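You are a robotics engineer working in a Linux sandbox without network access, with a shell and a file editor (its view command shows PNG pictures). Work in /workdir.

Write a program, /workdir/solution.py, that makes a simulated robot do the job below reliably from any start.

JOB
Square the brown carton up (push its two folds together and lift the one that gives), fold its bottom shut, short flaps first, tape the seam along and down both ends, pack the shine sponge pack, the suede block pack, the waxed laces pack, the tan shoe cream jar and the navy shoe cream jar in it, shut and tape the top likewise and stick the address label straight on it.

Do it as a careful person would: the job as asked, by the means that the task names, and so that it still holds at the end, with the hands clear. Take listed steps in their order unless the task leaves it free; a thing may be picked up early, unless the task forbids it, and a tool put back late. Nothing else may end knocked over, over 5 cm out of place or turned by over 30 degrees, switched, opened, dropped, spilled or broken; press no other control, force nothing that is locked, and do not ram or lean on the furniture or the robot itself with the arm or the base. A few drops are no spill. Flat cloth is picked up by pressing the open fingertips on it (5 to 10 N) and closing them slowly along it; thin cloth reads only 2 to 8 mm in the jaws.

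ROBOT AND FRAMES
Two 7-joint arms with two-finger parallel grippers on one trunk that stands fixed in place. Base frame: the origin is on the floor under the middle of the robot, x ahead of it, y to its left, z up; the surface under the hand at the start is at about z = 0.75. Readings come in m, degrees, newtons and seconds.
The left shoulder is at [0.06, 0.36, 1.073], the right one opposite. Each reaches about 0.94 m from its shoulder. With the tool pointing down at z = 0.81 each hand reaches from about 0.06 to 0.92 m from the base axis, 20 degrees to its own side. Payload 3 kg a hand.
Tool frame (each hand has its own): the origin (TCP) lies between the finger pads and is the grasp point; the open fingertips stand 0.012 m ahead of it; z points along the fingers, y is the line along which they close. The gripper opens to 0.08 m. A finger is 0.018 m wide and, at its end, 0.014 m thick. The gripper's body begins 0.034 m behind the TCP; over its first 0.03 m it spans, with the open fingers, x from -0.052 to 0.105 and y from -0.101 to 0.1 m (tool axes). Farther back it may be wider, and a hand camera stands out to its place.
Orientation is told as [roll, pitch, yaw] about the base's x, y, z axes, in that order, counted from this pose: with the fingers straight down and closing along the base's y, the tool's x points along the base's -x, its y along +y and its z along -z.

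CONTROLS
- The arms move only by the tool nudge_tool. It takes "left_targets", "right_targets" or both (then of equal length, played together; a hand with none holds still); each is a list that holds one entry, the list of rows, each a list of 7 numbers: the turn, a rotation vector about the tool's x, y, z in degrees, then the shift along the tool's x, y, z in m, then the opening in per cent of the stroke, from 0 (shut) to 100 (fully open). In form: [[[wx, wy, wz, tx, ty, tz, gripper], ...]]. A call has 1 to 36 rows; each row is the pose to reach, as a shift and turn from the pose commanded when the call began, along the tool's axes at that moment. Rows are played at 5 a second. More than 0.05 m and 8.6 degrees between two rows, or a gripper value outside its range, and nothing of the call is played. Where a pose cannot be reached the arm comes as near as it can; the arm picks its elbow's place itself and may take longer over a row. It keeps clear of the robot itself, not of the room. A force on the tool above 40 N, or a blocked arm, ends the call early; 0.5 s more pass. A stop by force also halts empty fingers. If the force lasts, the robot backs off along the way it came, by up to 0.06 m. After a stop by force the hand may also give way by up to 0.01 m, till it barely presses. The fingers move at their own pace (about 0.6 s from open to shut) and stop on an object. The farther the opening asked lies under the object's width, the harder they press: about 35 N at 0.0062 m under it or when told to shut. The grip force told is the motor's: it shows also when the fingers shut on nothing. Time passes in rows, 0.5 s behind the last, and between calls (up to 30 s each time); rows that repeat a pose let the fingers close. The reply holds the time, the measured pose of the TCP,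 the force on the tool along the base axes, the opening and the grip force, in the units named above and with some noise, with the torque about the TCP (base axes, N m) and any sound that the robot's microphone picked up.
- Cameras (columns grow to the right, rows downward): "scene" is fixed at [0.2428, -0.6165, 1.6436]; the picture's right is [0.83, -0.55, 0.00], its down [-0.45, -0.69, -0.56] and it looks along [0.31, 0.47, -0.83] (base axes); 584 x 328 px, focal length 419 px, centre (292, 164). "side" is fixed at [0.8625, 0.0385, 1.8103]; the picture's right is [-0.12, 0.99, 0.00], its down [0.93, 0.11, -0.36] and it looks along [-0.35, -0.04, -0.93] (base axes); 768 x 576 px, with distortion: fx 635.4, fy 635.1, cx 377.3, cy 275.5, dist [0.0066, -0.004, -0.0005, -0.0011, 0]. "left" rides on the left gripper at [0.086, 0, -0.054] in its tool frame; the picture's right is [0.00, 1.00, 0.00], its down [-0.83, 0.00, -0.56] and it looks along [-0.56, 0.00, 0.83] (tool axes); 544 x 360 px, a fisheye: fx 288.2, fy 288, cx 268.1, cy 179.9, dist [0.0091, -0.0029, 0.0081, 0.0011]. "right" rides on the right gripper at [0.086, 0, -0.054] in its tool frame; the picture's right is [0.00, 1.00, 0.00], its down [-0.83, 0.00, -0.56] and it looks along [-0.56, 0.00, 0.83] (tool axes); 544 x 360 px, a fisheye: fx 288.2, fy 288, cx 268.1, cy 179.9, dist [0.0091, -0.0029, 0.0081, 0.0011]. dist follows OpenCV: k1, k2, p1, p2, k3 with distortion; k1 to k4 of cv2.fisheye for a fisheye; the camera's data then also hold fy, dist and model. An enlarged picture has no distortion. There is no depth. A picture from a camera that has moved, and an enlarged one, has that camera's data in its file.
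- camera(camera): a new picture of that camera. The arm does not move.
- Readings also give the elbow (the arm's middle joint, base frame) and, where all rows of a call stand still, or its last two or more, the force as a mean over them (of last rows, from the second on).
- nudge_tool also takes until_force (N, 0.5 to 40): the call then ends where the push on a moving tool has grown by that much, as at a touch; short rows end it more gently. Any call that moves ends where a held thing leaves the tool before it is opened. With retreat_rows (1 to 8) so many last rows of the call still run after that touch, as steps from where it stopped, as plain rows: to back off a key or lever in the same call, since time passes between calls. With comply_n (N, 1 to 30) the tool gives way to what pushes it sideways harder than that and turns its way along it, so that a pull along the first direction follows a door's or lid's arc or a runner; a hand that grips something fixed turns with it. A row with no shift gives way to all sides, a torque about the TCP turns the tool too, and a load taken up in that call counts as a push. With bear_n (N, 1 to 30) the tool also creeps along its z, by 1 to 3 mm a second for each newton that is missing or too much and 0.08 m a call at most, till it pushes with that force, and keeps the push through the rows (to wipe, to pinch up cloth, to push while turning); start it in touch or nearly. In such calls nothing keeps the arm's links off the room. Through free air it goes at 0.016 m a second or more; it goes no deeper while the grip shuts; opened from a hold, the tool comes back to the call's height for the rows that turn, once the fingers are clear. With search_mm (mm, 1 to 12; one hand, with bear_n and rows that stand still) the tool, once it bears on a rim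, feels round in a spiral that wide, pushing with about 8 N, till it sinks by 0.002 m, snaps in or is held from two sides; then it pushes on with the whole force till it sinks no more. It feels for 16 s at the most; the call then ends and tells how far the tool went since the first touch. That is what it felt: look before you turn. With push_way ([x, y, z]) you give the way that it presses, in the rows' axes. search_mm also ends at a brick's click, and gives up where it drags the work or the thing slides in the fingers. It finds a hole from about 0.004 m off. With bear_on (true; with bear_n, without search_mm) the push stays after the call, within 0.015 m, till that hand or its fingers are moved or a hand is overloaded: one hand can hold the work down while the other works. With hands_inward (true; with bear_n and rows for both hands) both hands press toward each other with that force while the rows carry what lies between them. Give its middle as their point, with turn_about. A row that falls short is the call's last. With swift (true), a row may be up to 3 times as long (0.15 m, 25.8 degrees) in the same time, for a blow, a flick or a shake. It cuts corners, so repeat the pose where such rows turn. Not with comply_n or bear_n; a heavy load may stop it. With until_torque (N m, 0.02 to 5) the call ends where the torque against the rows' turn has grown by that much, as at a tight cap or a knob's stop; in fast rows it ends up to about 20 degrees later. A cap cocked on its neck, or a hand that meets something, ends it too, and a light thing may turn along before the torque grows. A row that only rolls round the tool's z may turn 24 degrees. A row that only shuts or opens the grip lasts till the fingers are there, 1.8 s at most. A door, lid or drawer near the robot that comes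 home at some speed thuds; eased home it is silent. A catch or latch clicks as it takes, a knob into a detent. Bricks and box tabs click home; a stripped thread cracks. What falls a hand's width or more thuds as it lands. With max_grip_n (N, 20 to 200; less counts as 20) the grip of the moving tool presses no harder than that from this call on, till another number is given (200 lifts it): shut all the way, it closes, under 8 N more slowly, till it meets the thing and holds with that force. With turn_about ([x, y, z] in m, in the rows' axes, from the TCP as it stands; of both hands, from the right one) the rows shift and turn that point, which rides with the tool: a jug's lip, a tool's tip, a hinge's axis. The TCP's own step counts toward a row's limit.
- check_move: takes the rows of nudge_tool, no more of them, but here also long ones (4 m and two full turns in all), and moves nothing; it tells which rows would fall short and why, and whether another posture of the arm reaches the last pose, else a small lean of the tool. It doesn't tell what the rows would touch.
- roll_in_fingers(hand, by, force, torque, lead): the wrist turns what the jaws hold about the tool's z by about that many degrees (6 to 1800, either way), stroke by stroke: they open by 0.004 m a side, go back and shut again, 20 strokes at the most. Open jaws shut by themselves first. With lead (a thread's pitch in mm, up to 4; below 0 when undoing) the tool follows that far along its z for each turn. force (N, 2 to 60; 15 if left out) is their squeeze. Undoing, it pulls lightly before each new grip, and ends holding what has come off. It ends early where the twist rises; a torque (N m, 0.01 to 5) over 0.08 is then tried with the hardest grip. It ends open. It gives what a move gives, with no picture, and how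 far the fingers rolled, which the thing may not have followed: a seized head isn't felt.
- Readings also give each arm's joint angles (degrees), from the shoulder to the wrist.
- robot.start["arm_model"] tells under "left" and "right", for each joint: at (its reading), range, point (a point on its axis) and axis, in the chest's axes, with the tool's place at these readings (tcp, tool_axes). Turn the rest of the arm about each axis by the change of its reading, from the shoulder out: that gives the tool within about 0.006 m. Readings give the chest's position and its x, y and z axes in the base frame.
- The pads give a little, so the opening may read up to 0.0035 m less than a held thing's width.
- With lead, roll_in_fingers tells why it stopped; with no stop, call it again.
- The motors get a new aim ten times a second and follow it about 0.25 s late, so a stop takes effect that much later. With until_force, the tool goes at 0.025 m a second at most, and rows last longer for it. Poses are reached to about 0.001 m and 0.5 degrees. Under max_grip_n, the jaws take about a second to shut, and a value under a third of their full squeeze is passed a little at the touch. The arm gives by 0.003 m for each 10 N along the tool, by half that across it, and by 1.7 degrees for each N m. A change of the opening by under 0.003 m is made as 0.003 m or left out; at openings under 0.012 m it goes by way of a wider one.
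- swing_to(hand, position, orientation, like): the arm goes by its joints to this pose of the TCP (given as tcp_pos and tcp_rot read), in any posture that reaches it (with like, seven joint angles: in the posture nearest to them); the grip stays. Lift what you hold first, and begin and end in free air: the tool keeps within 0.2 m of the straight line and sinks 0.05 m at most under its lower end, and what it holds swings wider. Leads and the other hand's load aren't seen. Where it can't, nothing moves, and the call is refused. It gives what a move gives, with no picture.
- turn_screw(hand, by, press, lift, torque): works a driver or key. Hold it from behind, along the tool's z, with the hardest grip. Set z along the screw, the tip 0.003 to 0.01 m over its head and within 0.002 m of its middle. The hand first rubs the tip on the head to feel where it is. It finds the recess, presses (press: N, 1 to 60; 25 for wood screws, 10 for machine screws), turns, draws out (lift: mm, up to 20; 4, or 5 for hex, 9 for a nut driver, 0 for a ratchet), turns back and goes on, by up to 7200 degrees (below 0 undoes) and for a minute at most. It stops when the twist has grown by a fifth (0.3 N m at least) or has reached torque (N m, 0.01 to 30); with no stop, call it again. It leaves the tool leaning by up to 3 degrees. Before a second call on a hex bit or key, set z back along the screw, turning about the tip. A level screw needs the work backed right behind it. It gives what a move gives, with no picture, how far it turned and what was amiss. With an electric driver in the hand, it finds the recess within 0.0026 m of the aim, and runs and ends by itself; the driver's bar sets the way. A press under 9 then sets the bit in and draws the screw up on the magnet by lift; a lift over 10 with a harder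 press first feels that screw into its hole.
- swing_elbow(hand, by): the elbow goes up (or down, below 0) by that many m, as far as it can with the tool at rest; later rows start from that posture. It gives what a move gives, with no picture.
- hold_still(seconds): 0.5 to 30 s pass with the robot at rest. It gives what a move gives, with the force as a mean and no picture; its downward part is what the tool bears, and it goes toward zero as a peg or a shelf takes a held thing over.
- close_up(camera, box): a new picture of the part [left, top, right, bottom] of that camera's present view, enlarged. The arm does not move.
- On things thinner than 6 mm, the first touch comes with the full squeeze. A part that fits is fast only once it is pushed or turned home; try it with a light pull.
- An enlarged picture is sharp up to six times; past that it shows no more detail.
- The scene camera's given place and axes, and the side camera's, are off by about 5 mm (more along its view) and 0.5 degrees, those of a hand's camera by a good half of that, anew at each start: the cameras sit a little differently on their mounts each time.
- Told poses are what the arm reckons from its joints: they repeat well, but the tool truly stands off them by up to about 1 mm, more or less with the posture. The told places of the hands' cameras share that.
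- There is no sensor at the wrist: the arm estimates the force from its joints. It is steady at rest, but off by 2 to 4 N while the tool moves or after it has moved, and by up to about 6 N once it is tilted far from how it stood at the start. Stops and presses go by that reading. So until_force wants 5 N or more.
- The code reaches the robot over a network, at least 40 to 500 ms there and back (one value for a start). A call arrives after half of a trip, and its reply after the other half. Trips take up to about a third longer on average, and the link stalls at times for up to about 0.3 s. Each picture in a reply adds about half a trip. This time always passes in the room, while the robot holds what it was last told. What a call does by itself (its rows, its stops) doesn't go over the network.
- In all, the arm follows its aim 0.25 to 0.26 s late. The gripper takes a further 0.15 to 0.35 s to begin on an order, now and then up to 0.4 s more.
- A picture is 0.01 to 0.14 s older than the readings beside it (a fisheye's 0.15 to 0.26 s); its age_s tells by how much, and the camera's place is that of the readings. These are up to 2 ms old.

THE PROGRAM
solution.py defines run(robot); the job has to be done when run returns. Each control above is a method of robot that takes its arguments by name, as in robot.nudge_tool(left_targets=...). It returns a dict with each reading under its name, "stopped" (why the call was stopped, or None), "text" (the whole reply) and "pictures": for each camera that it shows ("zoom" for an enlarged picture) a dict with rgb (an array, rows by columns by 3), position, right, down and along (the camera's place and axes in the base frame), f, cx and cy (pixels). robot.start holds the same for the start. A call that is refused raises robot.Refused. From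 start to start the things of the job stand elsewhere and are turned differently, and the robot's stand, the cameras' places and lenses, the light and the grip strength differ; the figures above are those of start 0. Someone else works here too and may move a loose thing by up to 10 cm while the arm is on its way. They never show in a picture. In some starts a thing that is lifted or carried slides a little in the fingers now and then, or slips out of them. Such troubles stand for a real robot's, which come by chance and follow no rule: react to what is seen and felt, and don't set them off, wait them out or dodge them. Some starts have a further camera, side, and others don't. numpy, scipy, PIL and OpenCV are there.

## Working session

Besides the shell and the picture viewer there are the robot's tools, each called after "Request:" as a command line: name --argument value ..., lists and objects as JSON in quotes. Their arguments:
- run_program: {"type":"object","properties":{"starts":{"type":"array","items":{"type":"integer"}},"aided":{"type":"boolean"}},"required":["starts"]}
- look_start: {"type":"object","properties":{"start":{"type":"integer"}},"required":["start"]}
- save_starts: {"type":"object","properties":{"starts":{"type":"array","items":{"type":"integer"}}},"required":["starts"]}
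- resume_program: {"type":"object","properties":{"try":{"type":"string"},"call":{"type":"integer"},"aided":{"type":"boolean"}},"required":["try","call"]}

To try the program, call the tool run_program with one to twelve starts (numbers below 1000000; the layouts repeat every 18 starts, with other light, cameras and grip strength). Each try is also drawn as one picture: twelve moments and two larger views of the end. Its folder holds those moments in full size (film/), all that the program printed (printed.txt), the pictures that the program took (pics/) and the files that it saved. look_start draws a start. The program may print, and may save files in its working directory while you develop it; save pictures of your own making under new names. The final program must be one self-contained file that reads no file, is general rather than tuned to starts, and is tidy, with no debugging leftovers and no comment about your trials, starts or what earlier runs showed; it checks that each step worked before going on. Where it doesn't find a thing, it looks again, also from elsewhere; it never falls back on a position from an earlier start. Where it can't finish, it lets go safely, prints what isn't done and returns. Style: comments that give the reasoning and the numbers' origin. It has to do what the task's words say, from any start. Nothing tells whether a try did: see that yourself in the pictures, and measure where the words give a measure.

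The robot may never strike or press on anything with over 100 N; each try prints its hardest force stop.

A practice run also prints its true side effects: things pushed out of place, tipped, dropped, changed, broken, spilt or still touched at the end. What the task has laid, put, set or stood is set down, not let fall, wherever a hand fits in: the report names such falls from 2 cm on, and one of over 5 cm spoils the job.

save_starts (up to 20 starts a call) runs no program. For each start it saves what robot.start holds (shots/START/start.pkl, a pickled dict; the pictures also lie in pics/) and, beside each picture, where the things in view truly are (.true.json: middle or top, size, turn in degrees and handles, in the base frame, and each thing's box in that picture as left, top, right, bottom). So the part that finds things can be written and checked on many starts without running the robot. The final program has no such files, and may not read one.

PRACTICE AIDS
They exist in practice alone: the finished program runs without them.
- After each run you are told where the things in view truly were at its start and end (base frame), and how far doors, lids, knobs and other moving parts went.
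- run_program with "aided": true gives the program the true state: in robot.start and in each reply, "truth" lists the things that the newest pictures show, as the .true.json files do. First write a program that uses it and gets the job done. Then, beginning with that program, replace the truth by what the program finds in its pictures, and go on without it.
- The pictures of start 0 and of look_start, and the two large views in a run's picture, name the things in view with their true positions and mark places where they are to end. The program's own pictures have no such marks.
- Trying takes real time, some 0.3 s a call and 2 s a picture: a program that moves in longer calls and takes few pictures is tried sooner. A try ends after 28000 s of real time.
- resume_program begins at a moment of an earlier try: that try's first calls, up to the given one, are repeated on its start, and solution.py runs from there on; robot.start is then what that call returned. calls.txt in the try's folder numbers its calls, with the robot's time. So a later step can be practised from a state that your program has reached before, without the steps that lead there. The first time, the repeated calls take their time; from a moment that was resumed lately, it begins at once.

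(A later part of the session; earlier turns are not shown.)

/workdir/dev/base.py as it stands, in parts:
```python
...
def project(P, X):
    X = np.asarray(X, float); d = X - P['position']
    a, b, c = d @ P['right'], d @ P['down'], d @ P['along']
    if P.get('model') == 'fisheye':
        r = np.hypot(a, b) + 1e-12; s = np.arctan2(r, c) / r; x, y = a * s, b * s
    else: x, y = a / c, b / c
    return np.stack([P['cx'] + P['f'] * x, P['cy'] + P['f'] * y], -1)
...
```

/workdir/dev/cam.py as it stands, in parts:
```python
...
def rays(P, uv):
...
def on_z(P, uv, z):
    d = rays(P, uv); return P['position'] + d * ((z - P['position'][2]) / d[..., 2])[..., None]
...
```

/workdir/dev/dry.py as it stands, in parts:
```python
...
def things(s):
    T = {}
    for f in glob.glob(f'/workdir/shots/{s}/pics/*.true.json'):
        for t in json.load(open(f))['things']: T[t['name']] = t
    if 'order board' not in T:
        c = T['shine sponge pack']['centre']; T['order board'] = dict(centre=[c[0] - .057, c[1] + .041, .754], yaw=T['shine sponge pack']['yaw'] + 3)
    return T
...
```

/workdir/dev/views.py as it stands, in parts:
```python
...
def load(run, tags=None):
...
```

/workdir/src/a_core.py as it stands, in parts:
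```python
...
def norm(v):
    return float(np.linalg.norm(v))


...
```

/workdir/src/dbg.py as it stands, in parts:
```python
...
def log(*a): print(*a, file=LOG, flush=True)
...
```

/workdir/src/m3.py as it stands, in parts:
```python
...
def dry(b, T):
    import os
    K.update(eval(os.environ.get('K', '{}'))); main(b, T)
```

View /workdir/tmp/a.png

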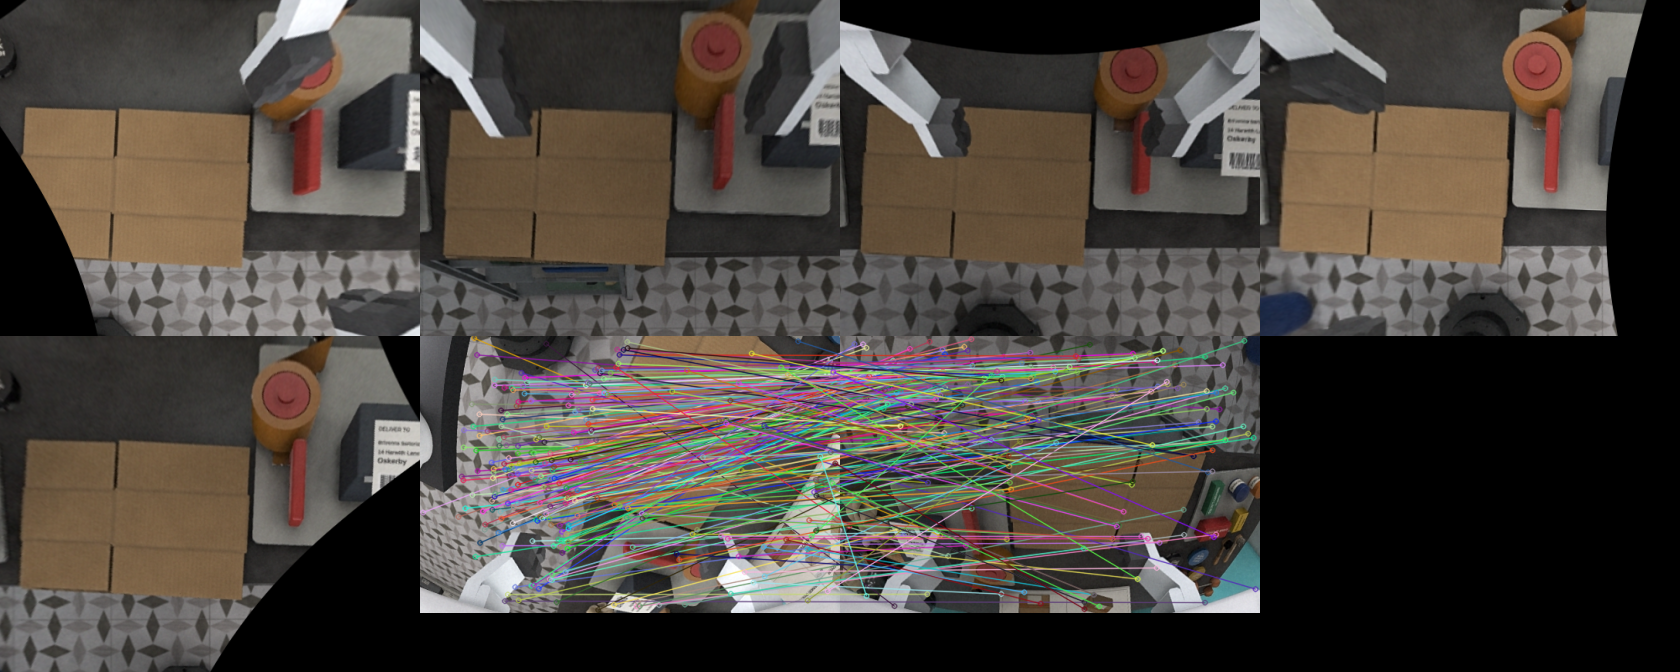

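```bash
cd /workdir; cat > tmp/c1.py <<'E'
import sys, itertools, time; sys.path.insert(0,'/workdir/dev')
import numpy as np, cv2, views, cam
from scipy import optimize
from scipy.spatial.transform import Rotation
def cam_rays(P, uv):
    Q = dict(P, right=np.array([1.,0,0]), down=np.array([0,1.,0]), along=np.array([0,0,1.])); return cam.rays(Q, uv)
def meet(pi, a, pj, b):
    d = pj - pi; n = np.cross(a, b); nn = (n * n).sum(-1) + 1e-9; s = (np.cross(d, b) * n).sum(-1) / nn
    return n @ d / np.sqrt(nn), pi[2] + s * a[..., 2], s
def calibrate(Ps, name=''):
    sift = cv2.SIFT_create(nfeatures=0, contrastThreshold=0.02, enable_precise_upscale=True); F = []; t = time.time()
    A = [Rotation.from_matrix(np.column_stack([P['right'], P['down'], P['along']])).as_matrix() for P in Ps]
    for P in Ps:
        g = cv2.cvtColor(P['rgb'], cv2.COLOR_RGB2GRAY); g = cv2.normalize(g, None, 0, 255, cv2.NORM_MINMAX)
        k, d = sift.detectAndCompute(g, None); uv = np.array([p.pt for p in k]); ok = (cam.on_z(P, uv, 0.76)[:, 0] > EDGE) & (np.array([p.size for p in k]) < 12)
        F.append((cam_rays(P, uv[ok]), d[ok]))
    pairs = []
    for i, j in itertools.combinations(range(len(Ps)), 2):
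        if np.linalg.norm(Ps[i]['position'] - Ps[j]['position']) < 0.05 or min(len(F[i][0]), len(F[j][0])) < 3: continue
        M = [m for m, n in cv2.BFMatcher().knnMatch(F[i][1], F[j][1], k=2) if m.distance < 0.85 * n.distance]
        a, b = F[i][0][[m.queryIdx for m in M]], F[j][0][[m.trainIdx for m in M]]
        g, z, s = meet(Ps[i]['position'], a @ A[i].T, Ps[j]['position'], b @ A[j].T); ok = (np.abs(g) < 0.015) & (z > 0.73) & (z < 0.95) & (s > 0.15)
        if ok.sum(): pairs.append((i, j, a[ok], b[ok]))
    def gaps(x):
        T = Rotation.from_rotvec(x[:3]).as_matrix(); out = []
        for i, j, a, b in pairs:
            g, z, s = meet(Ps[i]['position'] + A[i] @ x[3:], a @ (A[i] @ T).T, Ps[j]['position'] + A[j] @ x[3:], b @ (A[j] @ T).T); out.append(g / s)
        return np.concatenate(out)
    x = np.zeros(6); g = gaps(x)
    for sd in (0.006, 0.0015):
        r = optimize.least_squares(lambda x: np.r_[np.arcsinh(gaps(x) / sd) if 0 else gaps(x) / sd, x[:3] / 0.005, x[3:] / 0.003], x, loss='cauchy', x_scale=0.003); x = r.x
    g2 = gaps(x); cov = np.linalg.inv(r.jac.T @ r.jac)
    print(f'  {name:8s} n', len(g), 'med px', (288 * np.median(np.abs(g))).round(2), (288 * np.median(np.abs(g2))).round(2), 'rot', np.degrees(r.x[:3]).round(2), 't', (r.x[3:] * 1000).round(1), 'sd', np.degrees(np.sqrt(np.diag(cov))[:3]).round(2), (np.sqrt(np.diag(cov))[3:] * 1000).round(1), 'at .4:', (1000 * (x[3:] + np.cross(x[:3], [0, 0, 0.4]))).round(1), round(time.time() - t, 1))
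    return r.x
if __name__ == '__main__':
  for s, EDGE in ((22, 0.36), (34, 0.57), (19, 0.46), (29, 0.51)):
    V = views.load(f'/workdir/runs/057_start{s}')
    for h in ('left', 'right'):
        print(s, h)
        calibrate([v for v in V if v['camera'] == h and v['tag'] in ('survey', 'flat')], 'five'); calibrate([v for v in V if v['camera'] == h and v['tag'] in ('survey', 'flat', 'open', 'stood', 'squared', 'gun', 'tape end', 'top end', 'item', 'label', 'turned', 'end')], 'all')
E
python3 tmp/c1.py
```

```text
22 left
  five     n 452 med px 1.38 0.4 rot [ 0.12 -0.13 -0.21] t [ 1.5 -4.1  1.5] sd [0.04 0.04 0.02] [0.3 0.3 0.4] at .4: [ 0.6 -4.9  1.5] 0.3
  all      n 4250 med px 0.71 0.41 rot [ 0.13 -0.06 -0.26] t [ 1.  -4.4  2.9] sd [0.01 0.02 0.01] [0.1 0.2 0.2] at .4: [ 0.6 -5.3  2.9] 1.7
22 right
  five     n 446 med px 1.37 0.41 rot [-0.03  0.28 -0.14] t [-0.6  0.   5.2] sd [0.03 0.03 0.03] [0.3 0.3 0.4] at .4: [1.4 0.2 5.2] 0.3
  all      n 3972 med px 0.7 0.35 rot [-0.05  0.24 -0.05] t [-0.4  0.2  4.6] sd [0.01 0.02 0.01] [0.1 0.2 0.2] at .4: [1.3 0.6 4.6] 1.8
34 left
  five     n 314 med px 1.36 0.58 rot [-0.34 -0.03 -0.12] t [ 1.5 -0.1 -4.2] sd [0.06 0.04 0.03] [0.3 0.5 0.4] at .4: [ 1.3  2.3 -4.2] 0.3
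  all      n 4446 med px 0.75 0.5 rot [-0.42  0.06 -0.19] t [ 0.6 -1.  -2.1] sd [0.02 0.01 0.01] [0.1 0.2 0.2] at .4: [ 1.   1.9 -2.1] 1.3
34 right
  five     n 298 med px 1.85 0.83 rot [-0.01 -0.03 -0.1 ] t [ 4.   0.6 -5.5] sd [0.05 0.04 0.07] [0.4 0.4 1. ] at .4: [ 3.7  0.7 -5.5] 0.4
  all      n 1809 med px 0.83 0.45 rot [ 0.08 -0.19  0.18] t [ 5.2  1.4 -3.4] sd [0.02 0.01 0.02] [0.1 0.3 0.3] at .4: [ 3.8  0.9 -3.4] 1.1
19 left
  five     n 495 med px 1.44 0.48 rot [-0.04  0.07  0.05] t [-0.2 -0.7 -8.8] sd [0.05 0.04 0.03] [0.3 0.4 0.2] at .4: [ 0.3 -0.4 -8.8] 0.4
  all      n 745 med px 1.16 0.49 rot [-0.1  -0.01  0.1 ] t [ 0.4 -1.1 -8.9] sd [0.05 0.03 0.02] [0.3 0.4 0.2] at .4: [ 0.3 -0.4 -8.9] 0.5
19 right
  five     n 504 med px 0.69 0.47 rot [-0.13  0.09 -0.25] t [ 0.1  3.5 -7.7] sd [0.03 0.04 0.06] [0.4 0.3 0.6] at .4: [ 0.7  4.4 -7.7] 0.4
  all      n 797 med px 0.56 0.41 rot [-0.07  0.15 -0.37] t [-0.4  3.9 -8.2] sd [0.03 0.04 0.06] [0.4 0.3 0.6] at .4: [ 0.7  4.4 -8.2] 0.5
29 left
  five     n 458 med px 1.07 0.35 rot [-0.15  0.14  0.32] t [-0.5  2.  -2.1] sd [0.05 0.04 0.03] [0.3 0.4 0.3] at .4: [ 0.5  3.1 -2.1] 0.4
  all      n 4769 med px 0.59 0.4 rot [-0.09  0.16  0.24] t [-0.7  2.4 -0.8] sd [0.02 0.01 0.01] [0.1 0.2 0.2] at .4: [ 0.4  3.  -0.8] 2.0
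29 right
  five     n 515 med px 1.09 0.29 rot [-0.16  0.13 -0.08] t [1.7 1.1 0.4] sd [0.04 0.02 0.03] [0.2 0.3 0.4] at .4: [2.6 2.2 0.4] 0.3
  all      n 6182 med px 0.78 0.3 rot [-0.08  0.13  0.03] t [1.6 1.9 1.1] sd [0.01 0.01 0.01] [0.1 0.1 0.2] at .4: [2.5 2.4 1.1] 1.6
```

```bash
cd /workdir; cat > tmp/c3.py <<'E'
import sys, glob, json, collections; sys.path.insert(0,'/workdir/dev')
import numpy as np, cv2, views, cam, dry
def chroma(rgb):
    L = np.log(rgb.astype(np.float32) + 4); return np.stack([L[..., 0] - L[..., 1], L[..., 1] - L[..., 2]], -1)
def cast(P):
    C = chroma(cv2.blur(P['rgb'], (5, 5))).reshape(-1, 2); m = np.zeros(2)
    for r in (0.2, 0.1, 0.06): m = np.median(C[np.abs(C - m).max(1) < r], 0)
    return m
rows = collections.defaultdict(list); casts = []
def sample(P, name, p, k, r=2):
    u, v = cam.project(P, np.array(p)).round().astype(int)
    if not (5 < u < 538 and 5 < v < 235): return
    x = np.median(P['rgb'][v - r:v + r + 1, u - r:u + r + 1].reshape(-1, 3), 0); rows[name].append(np.r_[chroma(x) - k, x.max(), x.max() / P['level']])
def do(P, T):
    k = cast(P); casts.append(k); P['level'] = np.percentile(P['rgb'][:240].max(2), 90)
    for n, t in T.items():
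        if 'centre' not in t: continue
        c = np.array(t['centre']); f = np.array([np.cos(np.radians(t.get('yaw', 0))), np.sin(np.radians(t.get('yaw', 0))), 0]); e = np.array([-f[1], f[0], 0]); up = np.array([0, 0, 1.])
        if 'pack' in n or 'jar' in n: sample(P, n, c + up * t['size'][2] / 2 + (f * t['size'][0] * 0.38 + e * t['size'][1] * 0.3 if 'pack' in n else 0), k, 1)
        if n == 'order board': sample(P, n, c + up * 0.005, k)
        if n == 'red tape gun': H = np.array(t['handles'][0]); sample(P, 'handle', H + up * 0.012, k, 1); sample(P, 'core', H + f * 0.145 + e * 0.028 + up * 0.029, k); sample(P, 'roll', H + f * 0.127 + e * 0.073 + up * 0.025, k, 1); sample(P, 'gun board', H - e * 0.05 - up * 0.029, k)
        if n == 'address label': sample(P, n, c + f * 0.032, k, 1); sample(P, 'feeder', c + e * 0.075, k, 1)
        if n == 'brown carton back wall': sample(P, 'card', c, k); sample(P, 'table', c + np.array([0.18, 0, -0.012]), k)
for s in range(18):
    for h in ('left', 'right'): do(cam.load(f'/workdir/shots/{s}/pics/000_{h}'), dry.things(s))
for s in (22, 34, 19, 29):
    V = views.load(f'/workdir/runs/057_start{s}', ['survey', 'flat'])
    for P in V: do(P, P['T'])
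    print(s, [(P['camera'][0], *cast(P).round(2).tolist(), int(P['level'])) for P in V])
print('casts', np.percentile(casts, [0, 10, 50, 90, 100], axis=0).T.round(2).tolist())
for n, r in rows.items(): print(f'{n:22s}{len(r):3d}', *[np.percentile(np.array(r)[:, i], [0, 10, 50, 90, 100]).round(2 if i != 2 else 0).tolist() for i in range(4)])
E
python3 tmp/c3.py; python3 dev/views.py runs/057_start29 5 390 'item,p hover,p in,label,l hover,l held,laid,top1,top end'
```

```text
22 [('l', 0.029999999329447746, 0.029999999329447746, 155), ('l', 0.029999999329447746, 0.029999999329447746, 123), ('l', 0.029999999329447746, 0.029999999329447746, 127), ('l', 0.03999999910593033, 0.029999999329447746, 163), ('r', 0.019999999552965164, 0.009999999776482582, 199), ('r', 0.019999999552965164, 0.019999999552965164, 162), ('r', 0.019999999552965164, 0.009999999776482582, 180), ('r', 0.009999999776482582, 0.0, 184), ('l', 0.019999999552965164, 0.0, 159), ('r', 0.019999999552965164, 0.0, 164)]
34 [('l', 0.009999999776482582, 0.029999999329447746, 151), ('l', 0.009999999776482582, 0.019999999552965164, 117), ('l', 0.019999999552965164, 0.029999999329447746, 118), ('l', 0.019999999552965164, 0.019999999552965164, 152), ('r', 0.019999999552965164, 0.019999999552965164, 159), ('r', 0.019999999552965164, 0.009999999776482582, 107), ('r', 0.019999999552965164, 0.009999999776482582, 110), ('r', 0.019999999552965164, 0.009999999776482582, 161), ('l', 0.019999999552965164, 0.029999999329447746, 135), ('r', 0.019999999552965164, 0.019999999552965164, 125)]
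19 [('l', 0.029999999329447746, 0.029999999329447746, 132), ('l', 0.029999999329447746, 0.019999999552965164, 152), ('l', 0.029999999329447746, 0.019999999552965164, 149), ('l', 0.03999999910593033, 0.019999999552965164, 148), ('r', 0.019999999552965164, 0.0, 175), ('r', 0.019999999552965164, 0.009999999776482582, 161), ('r', 0.019999999552965164, 0.0, 170), ('r', 0.009999999776482582, 0.0, 167), ('l', 0.03999999910593033, 0.019999999552965164, 193), ('r', 0.009999999776482582, 0.019999999552965164, 140)]
29 [('l', 0.0, 0.029999999329447746, 148), ('l', 0.0, 0.019999999552965164, 155), ('l', 0.0, 0.029999999329447746, 159), ('l', 0.0, 0.019999999552965164, 158), ('r', 0.05000000074505806, 0.03999999910593033, 190), ('r', 0.05000000074505806, 0.03999999910593033, 163), ('r', 0.05000000074505806, 0.03999999910593033, 163), ('r', 0.05000000074505806, 0.03999999910593033, 188), ('l', 0.0, 0.019999999552965164, 167), ('r', 0.05000000074505806, 0.05999999865889549, 155)]
casts [[-0.05, 0.0, 0.02, 0.05, 0.07], [0.0, 0.0, 0.03, 0.07, 0.12]]
shine sponge pack      48 [0.35, 0.61, 0.88, 1.13, 1.22] [-0.05, -0.01, 0.02, 0.06, 0.08] [88.0, 113.0, 130.0, 160.0, 192.0] [0.6, 0.76, 0.93, 1.01, 1.07]
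suede block pack       31 [0.09, 0.15, 0.18, 0.19, 0.21] [0.59, 0.66, 0.86, 1.15, 1.23] [105.0, 136.0, 167.0, 192.0, 236.0] [0.79, 0.97, 1.14, 1.24, 1.3]
waxed laces pack       50 [-0.75, -0.74, -0.51, -0.15, 0.02] [0.02, 0.09, 0.26, 0.33, 0.36] [60.0, 76.0, 90.0, 109.0, 122.0] [0.5, 0.54, 0.62, 0.67, 0.76]
tan shoe cream jar     33 [0.42, 0.44, 0.48, 0.5, 0.5] [0.38, 0.47, 0.57, 0.61, 0.64] [96.0, 120.0, 145.0, 158.0, 203.0] [0.79, 0.85, 0.95, 1.01, 1.06]
navy shoe cream jar    38 [-0.17, -0.16, -0.14, -0.09, -0.04] [-0.45, -0.4, -0.37, -0.29, -0.18] [54.0, 66.0, 78.0, 90.0, 101.0] [0.43, 0.48, 0.53, 0.6, 0.62]
order board            45 [-0.01, 0.0, 0.01, 0.03, 0.04] [-0.0, 0.01, 0.03, 0.05, 0.06] [64.0, 84.0, 113.0, 126.0, 171.0] [0.6, 0.65, 0.74, 0.83, 0.87]
card                   52 [0.18, 0.19, 0.2, 0.21, 0.23] [0.27, 0.28, 0.31, 0.33, 0.34] [88.0, 108.0, 137.0, 158.0, 169.0] [0.74, 0.76, 0.9, 0.98, 0.99]
table                  29 [-0.05, -0.02, 0.0, 0.02, 0.03] [-0.06, -0.03, 0.01, 0.03, 0.04] [38.0, 46.0, 57.0, 87.0, 125.0] [0.26, 0.31, 0.41, 0.54, 0.7]
feeder                 16 [-0.09, -0.08, -0.06, -0.05, -0.03] [-0.13, -0.12, -0.09, -0.08, -0.07] [46.0, 54.0, 72.0, 83.0, 95.0] [0.35, 0.41, 0.47, 0.52, 0.53]
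handle                 23 [0.65, 0.81, 0.96, 1.02, 1.06] [-0.0, 0.03, 0.06, 0.08, 0.09] [102.0, 144.0, 157.0, 175.0, 179.0] [0.84, 0.87, 0.99, 1.08, 1.1]
core                   21 [0.36, 0.68, 0.8, 1.03, 1.09] [-0.04, -0.01, 0.04, 0.07, 0.1] [89.0, 135.0, 146.0, 163.0, 182.0] [0.74, 0.78, 0.98, 1.06, 1.09]
roll                   21 [0.17, 0.29, 0.36, 0.41, 0.42] [0.11, 0.35, 0.52, 0.75, 0.82] [95.0, 141.0, 150.0, 167.0, 192.0] [0.82, 0.83, 1.0, 1.07, 1.15]
gun board              23 [-0.01, -0.01, 0.0, 0.02, 0.6] [-0.02, -0.01, 0.02, 0.04, 0.04] [80.0, 115.0, 130.0, 145.0, 158.0] [0.64, 0.71, 0.83, 0.88, 0.94]
address label          13 [-0.02, -0.02, -0.02, -0.0, 0.01] [-0.05, -0.04, -0.02, 0.01, 0.01] [124.0, 149.0, 225.0, 254.0, 255.0] [0.77, 1.03, 1.46, 1.59, 1.61]
```

View /workdir/tmp/a.png

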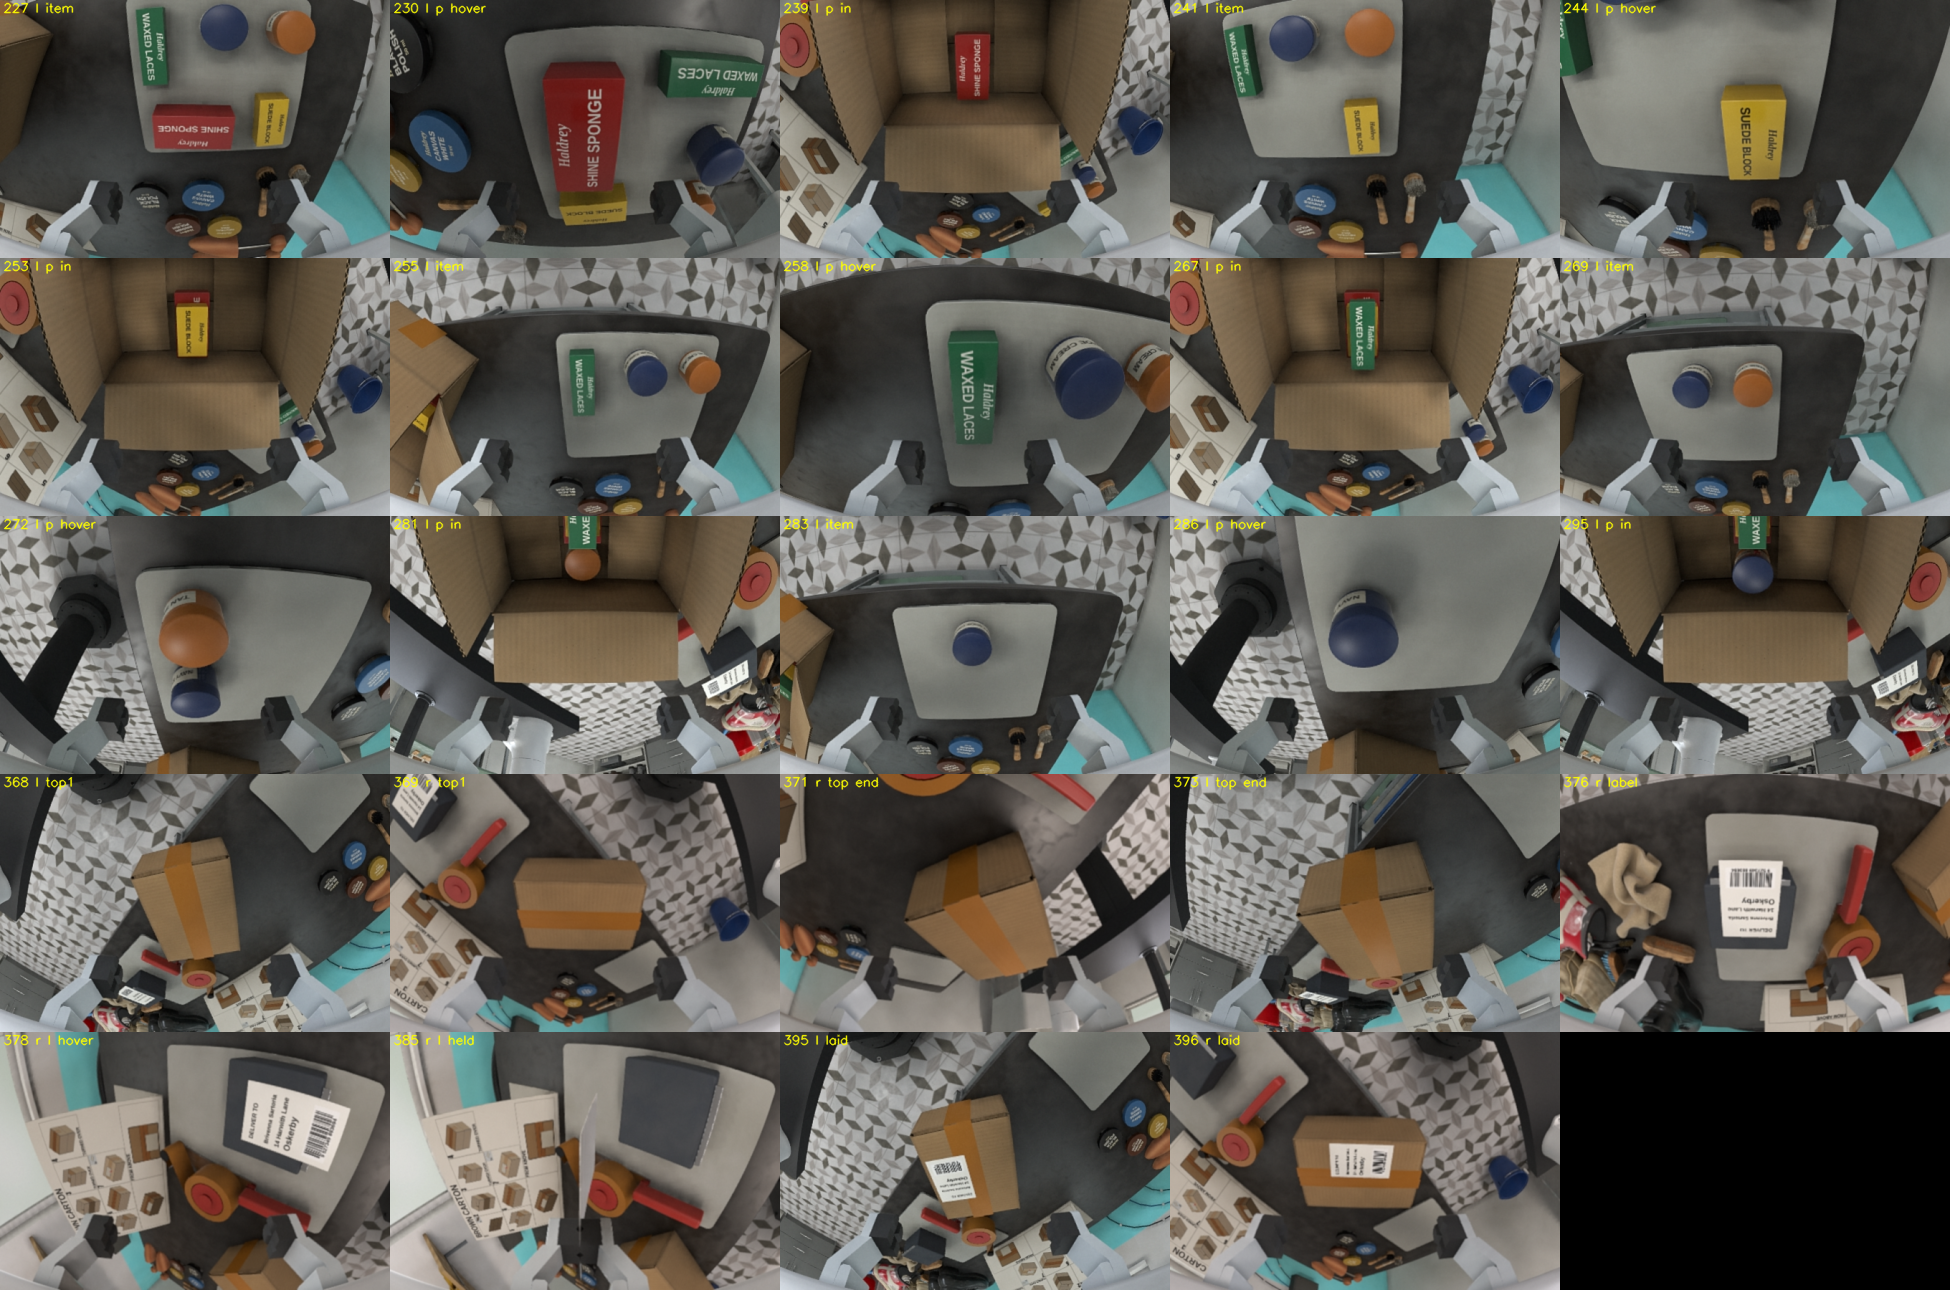

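```bash
cd /workdir; ls; ls src dev; wc -l src/*; cat dev/b.sh; cat src/a_core.py
```

```text
__pycache__
dev
log.txt
pics
runs
shots
solution.py
src
start0
tmp
dev:
ak.py
b.sh
base.py
cam.py
dry.py
e1.py
e10.py
e11.py
e12.py
e13.py
e14.py
e15.py
e16.py
e17.py
e18.py
e19.py
e2.py
e20.py
e21.py
e22.py
e23.py
e24.py
e25.py
e26.py
e27.py
e28.py
e3.py
e4.py
e5.py
e6.py
e7.py
e8.py
e9.py
gun.py
job.py
kin.py
last.sh
logs.sh
mont.py
sweep.py
views.py

src:
a_core.py
b_see.py
c_job.py
dbg.py
m1.py
m2.py
m3.py
t_truth.py
  264 src/a_core.py
    0 src/b_see.py
  391 src/c_job.py
   49 src/dbg.py
   94 src/m1.py
   30 src/m2.py
  117 src/m3.py
   29 src/t_truth.py
  974 total
#!/bin/bash
# usage: b.sh main [from [upto [call0]]]
cd /workdir; cat src/a_core.py src/b_see.py src/c_job.py src/dbg.py src/t_truth.py src/$1.py > solution.py 2>/dev/null; echo "FROM, UPTO, CALL0 = '${2:-open}', '${3:-label}', ${4:-0}" >> solution.py; python3 -m py_compile solution.py && echo built $@
import math

import cv2
import numpy as np
from scipy import ndimage, optimize
from scipy.spatial.transform import Rotation


# ---------------------------------------------------------------------------------------------
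# Small geometry helpers (metres and degrees, base frame)
# ---------------------------------------------------------------------------------------------

def V(*values):
    return np.array(values, float)


X, Y, Z = np.eye(3)
DOWN = np.diag([-1.0, 1.0, -1.0])       # tool axes at roll = pitch = yaw = 0


def sind(a):
    return math.sin(math.radians(a))


def cosd(a):
    return math.cos(math.radians(a))


def norm(v):
    return float(np.linalg.norm(v))


def unit(v):
    return np.asarray(v, float) / np.linalg.norm(v)


def ramp(v, lo, hi):
    """0 below lo, 1 above hi, linear between."""
    return min(1.0, max(0.0, (v - lo) / (hi - lo)))


def wrap(a, period=360.0):
    return (a + period / 2) % period - period / 2


def heading(yaw):
    return V(cosd(yaw), sind(yaw), 0)


def at(p, z):
    """The point above or below p at height z."""
    return V(p[0], p[1], z)


def rot(axis, deg):
    return Rotation.from_rotvec(unit(axis) * math.radians(deg)).as_matrix()


def angle_between(A, B):
    return math.degrees(Rotation.from_matrix(A.T @ B).magnitude())


def hand(fingers, camera):
    """Tool axes with the fingers along `fingers` and the camera's side (tool x) toward `camera`."""
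    z = unit(fingers)
    x = unit(camera - z * (camera @ z))
    return np.column_stack([x, np.cross(z, x), z])


def leaning(toward, deg):
    """Direction of the fingers when the wrist leans by deg from upright toward `toward`."""
    return -toward * sind(deg) - Z * cosd(deg)


# ---------------------------------------------------------------------------------------------
# The arms
# ---------------------------------------------------------------------------------------------

HANDS = ('left', 'right')
SIDE = {'left': 1, 'right': -1}
SHOULDER = {h: V(0.06, 0.36 * SIDE[h], 1.073) for h in HANDS}
# Link vectors as they follow from robot.start['arm_model']; the left arm reads joints 1, 3, 5, 7 mirrored.
UPPER_ARM, FOREARM, WRIST_TO_TCP = V(0.0825, 0, 0.316), V(-0.0825, 0, 0.384), V(-0.088, 0, 0.2071)
JOINT_SIGN = {'left': V(-1, 1, -1, 1, -1, 1, -1), 'right': np.ones(7)}
JOINT_RANGE = V((-164, 164), (-99, 99), (-164, 164), (6, 174), (-164, 164), (-33, 179), (-209, 119))
TIP = 0.012             # fingertips ahead of the TCP
FINGER_HALF = 0.009     # half a finger's width (tool x)
FINGER_THICK = 0.014    # a finger's thickness at its end (tool y)


def Ry(a):
    return V((math.cos(a), 0, math.sin(a)), (0, 1, 0), (-math.sin(a), 0, math.cos(a)))


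def Rz(a):
    return V((math.cos(a), -math.sin(a), 0), (math.sin(a), math.cos(a), 0), (0, 0, 1))


def postures(h, p, R, swivel):
    """The joint angles that reach a pose with the elbow at this swivel (0 is elbow up, 90 is out
    to its side). For each angle of joint 7 the wrist and the elbow follow in closed form; the
    angles sought are those at which the axes of joints 5 and 6 come out square to each other."""
    a, b = norm(UPPER_ARM), norm(FOREARM)
    bend = [math.atan2(v[0], v[2]) for v in (UPPER_ARM, FOREARM)]

    def links(q7):
        R6 = R @ Rz(-q7)
        reach = p - R6 @ WRIST_TO_TCP - SHOULDER[h]
        far = norm(reach)
        if not 0.15 < far < a + b - 0.002:
            return None
        along = reach / far
        up = unit(Z - along * along[2])
        out = up * cosd(swivel) - SIDE[h] * np.cross(along, up) * sind(swivel)
        rise = math.acos((a * a + far * far - b * b) / (2 * a * far))
        upper, axis = along * math.cos(rise) + out * math.sin(rise), np.cross(out, along)
        R3 = np.column_stack([np.cross(axis, upper), axis, upper]) @ Ry(-bend[0])
        q4 = math.acos((far * far - a * a - b * b) / (2 * a * b)) + bend[0] - bend[1]
        return R3, q4, (R3 @ Ry(q4)).T @ R6

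    grid = np.radians(np.arange(-210.0, 211.0, 4.0))
    skew = [found and found[2][2, 1] for found in map(links, grid)]
    for i in range(len(grid) - 1):
        if skew[i] is None or skew[i + 1] is None or skew[i] * skew[i + 1] > 0:
            continue
        q7 = grid[i] + (grid[i + 1] - grid[i]) * skew[i] / (skew[i] - skew[i + 1])
        R3, q4, W = links(q7)
        for s in (1, -1):
            q = [math.atan2(s * R3[1, 2], s * R3[0, 2]), s * math.acos(np.clip(R3[2, 2], -1, 1)),
                 math.atan2(s * R3[2, 1], -s * R3[2, 0]), q4, math.atan2(-W[0, 1], W[1, 1]),
                 math.atan2(-W[2, 0], W[2, 2]), q7]
            q = np.degrees(q) * JOINT_SIGN[h]
            if np.all(q > JOINT_RANGE[:, 0] + 4) and np.all(q < JOINT_RANGE[:, 1] - 4) and abs(q[0]) < 140:
                yield q


class Failed(Exception):
    """A step did not work; the text says what is left undone."""


class Blocked(Failed):
    """A move was stopped or fell short."""


class Rig:
    """Keeps the pose last commanded for each hand and turns base-frame poses into rows."""

    def __init__(self, robot):
        self.robot = robot
        self.last = robot.start
        self.p, self.R, self.g = {}, {}, {}
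        for h in HANDS:
            self.sync(h)
            self.g[h] = min(100.0, self.width(h) / 0.0008)

    def pos(self, h):
        return V(*self.last[h + '_tcp_pos'])

    def axes(self, h):
        return Rotation.from_euler('xyz', self.last[h + '_tcp_rot'], degrees=True).as_matrix() @ DOWN

    def force(self, h):
        return V(*self.last[h + '_ft_force'])

    def torque(self, h):
        return V(*self.last[h + '_torque'])

    def width(self, h):
        return self.last[h + '_grip_width']

    def sync(self, h):
        self.p[h], self.R[h] = self.pos(h), self.axes(h)

    def wait(self, seconds):
        self.last = self.robot.hold_still(seconds=seconds)

    def play(self, paths, **options):
        """One nudge_tool call. Returns why it stopped, which only a guarded move may."""
        rows = {h + '_targets': [[[float(v) for v in np.r_[
            np.degrees(Rotation.from_matrix(self.R[h].T @ R).as_rotvec()), self.R[h].T @ (p - self.p[h]), g]]
            for p, R, g in path]] for h, path in paths.items()}
        self.last = self.robot.nudge_tool(**rows, **options)
        self.moved = tuple(paths)  #D
        stopped = self.last['stopped']
        short = False
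        for h, path in paths.items():
            self.p[h], self.R[h], self.g[h] = path[-1]
            # A loaded arm gives way (0.003 m per 10 N, 1.7 degrees per N m); more than that is a miss.
            miss = norm(self.pos(h) - self.p[h]) - 0.0004 * norm(self.force(h))
            turn_miss = angle_between(self.axes(h), self.R[h]) - 2 * norm(self.torque(h))
            if stopped or 'bear_n' in options:
                self.sync(h)
            elif miss > 0.005 or turn_miss > 3:
                log(f'MISS {h} {miss:.4f} {turn_miss:.1f}', [l[:200] for l in self.last['text'].split('\n') if 'short' in l])  #D
                self.sync(h)
                short = short or miss > 0.015 or turn_miss > 6
        if short or (stopped and 'until_force' not in options):
            show(self, 'BLOCKED')  #D
            raise Blocked(f'a move did not get through ({stopped or "it fell short"})')
        return stopped

    def go(self, left=None, right=None, step=0.04, turn=7.0, hold=0, **options):
        """Move one hand or both in step through waypoints (position, axes, opening); None keeps a
        part. step and turn are the most that one row (0.2 s) may do; hold repeats the last row."""
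        ways = {h: w if isinstance(w, list) else [w] for h, w in zip(HANDS, (left, right)) if w is not None}
        now = {h: (self.p[h], self.R[h], self.g[h]) for h in ways}
        paths = {h: [] for h in ways}
        for i in range(max(len(w) for w in ways.values())):
            goal, spin, count = {}, {}, 1
            for h, way in ways.items():
                given = tuple(way[min(i, len(way) - 1)]) + (None, None)
                goal[h] = tuple(old if new is None else new for old, new in zip(now[h], given))
                spin[h] = Rotation.from_matrix(now[h][1].T @ goal[h][1]).as_rotvec()
                count = max(count, math.ceil(norm(goal[h][0] - now[h][0]) / step - 1e-6),
                            math.ceil(math.degrees(norm(spin[h])) / turn - 1e-6))
            for h in ways:
                for k in np.arange(1, count + 1) / count:
                    paths[h].append((now[h][0] + (goal[h][0] - now[h][0]) * k,
                                     now[h][1] @ Rotation.from_rotvec(spin[h] * k).as_matrix(), goal[h][2]))
            now = goal
        for path in paths.values():
            path += path[-1:] * hold
        for first in range(0, len(path), 36):
            stopped = self.play({h: rows[first:first + 36] for h, rows in paths.items()}, **options)
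            if stopped:
                return stopped
        return None

    def swing(self, h, p, R, swivel, detour=True):
        """Go by the joints, in free air, into the posture with this swivel and the wrist bent the
        usual way: the moves that follow then stay clear of the joints' ends and of a straight wrist."""
        found = [(abs(off) + 2 * max(0, 15 - q[5]) + max(0, 10 - q[1]), q)
                 for off in (0, -8, 8, -16, 16, -30, 30, -45) for q in postures(h, p, R, swivel + off)]
        if not found:
            raise Blocked('a pose is out of reach')
        like = min(found, key=lambda f: f[0])[1]
        rpy = Rotation.from_matrix(R @ DOWN.T).as_euler('xyz', degrees=True)
        try:
            self.last = self.robot.swing_to(hand=h, position=p.tolist(), orientation=rpy.tolist(), like=like.tolist())
        except self.robot.Refused as why:
            log('REFUSED', h, p.round(3), like.round(), self.last[h + '_joint angles'], why)  #D
            if not detour:
                raise Blocked(f'a swing was refused ({why})')
            self.swing(h, PARK[h] + Z * 0.1, DOWN, 50, False)
            return self.swing(h, p, R, swivel, False)
        self.moved = (h,)  #D
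        self.p[h], self.R[h] = p, R
        if self.last['stopped'] or norm(self.pos(h) - p) > 0.01:
            self.sync(h)
            show(self, 'SWING')  #D
            raise Blocked('a swing did not get through')

    def elbow(self, h, joint2):
        """With the tool at rest, raise or lower the elbow till joint 2 reads about this (90 is level)."""
        by = UPPER_ARM[2] * (cosd(joint2) - cosd(abs(self.last[h + '_joint angles'][1])))
        if abs(by) > 0.012:
            self.last = self.robot.swing_elbow(hand=h, by=by)
            self.moved = (h,)  #D

    def picture(self, camera, tag=''):
        reply = self.robot.camera(camera=camera)
        self.truth = reply.get('truth'); record(self, camera, tag, reply)  #D
        return reply['pictures'][camera]
```

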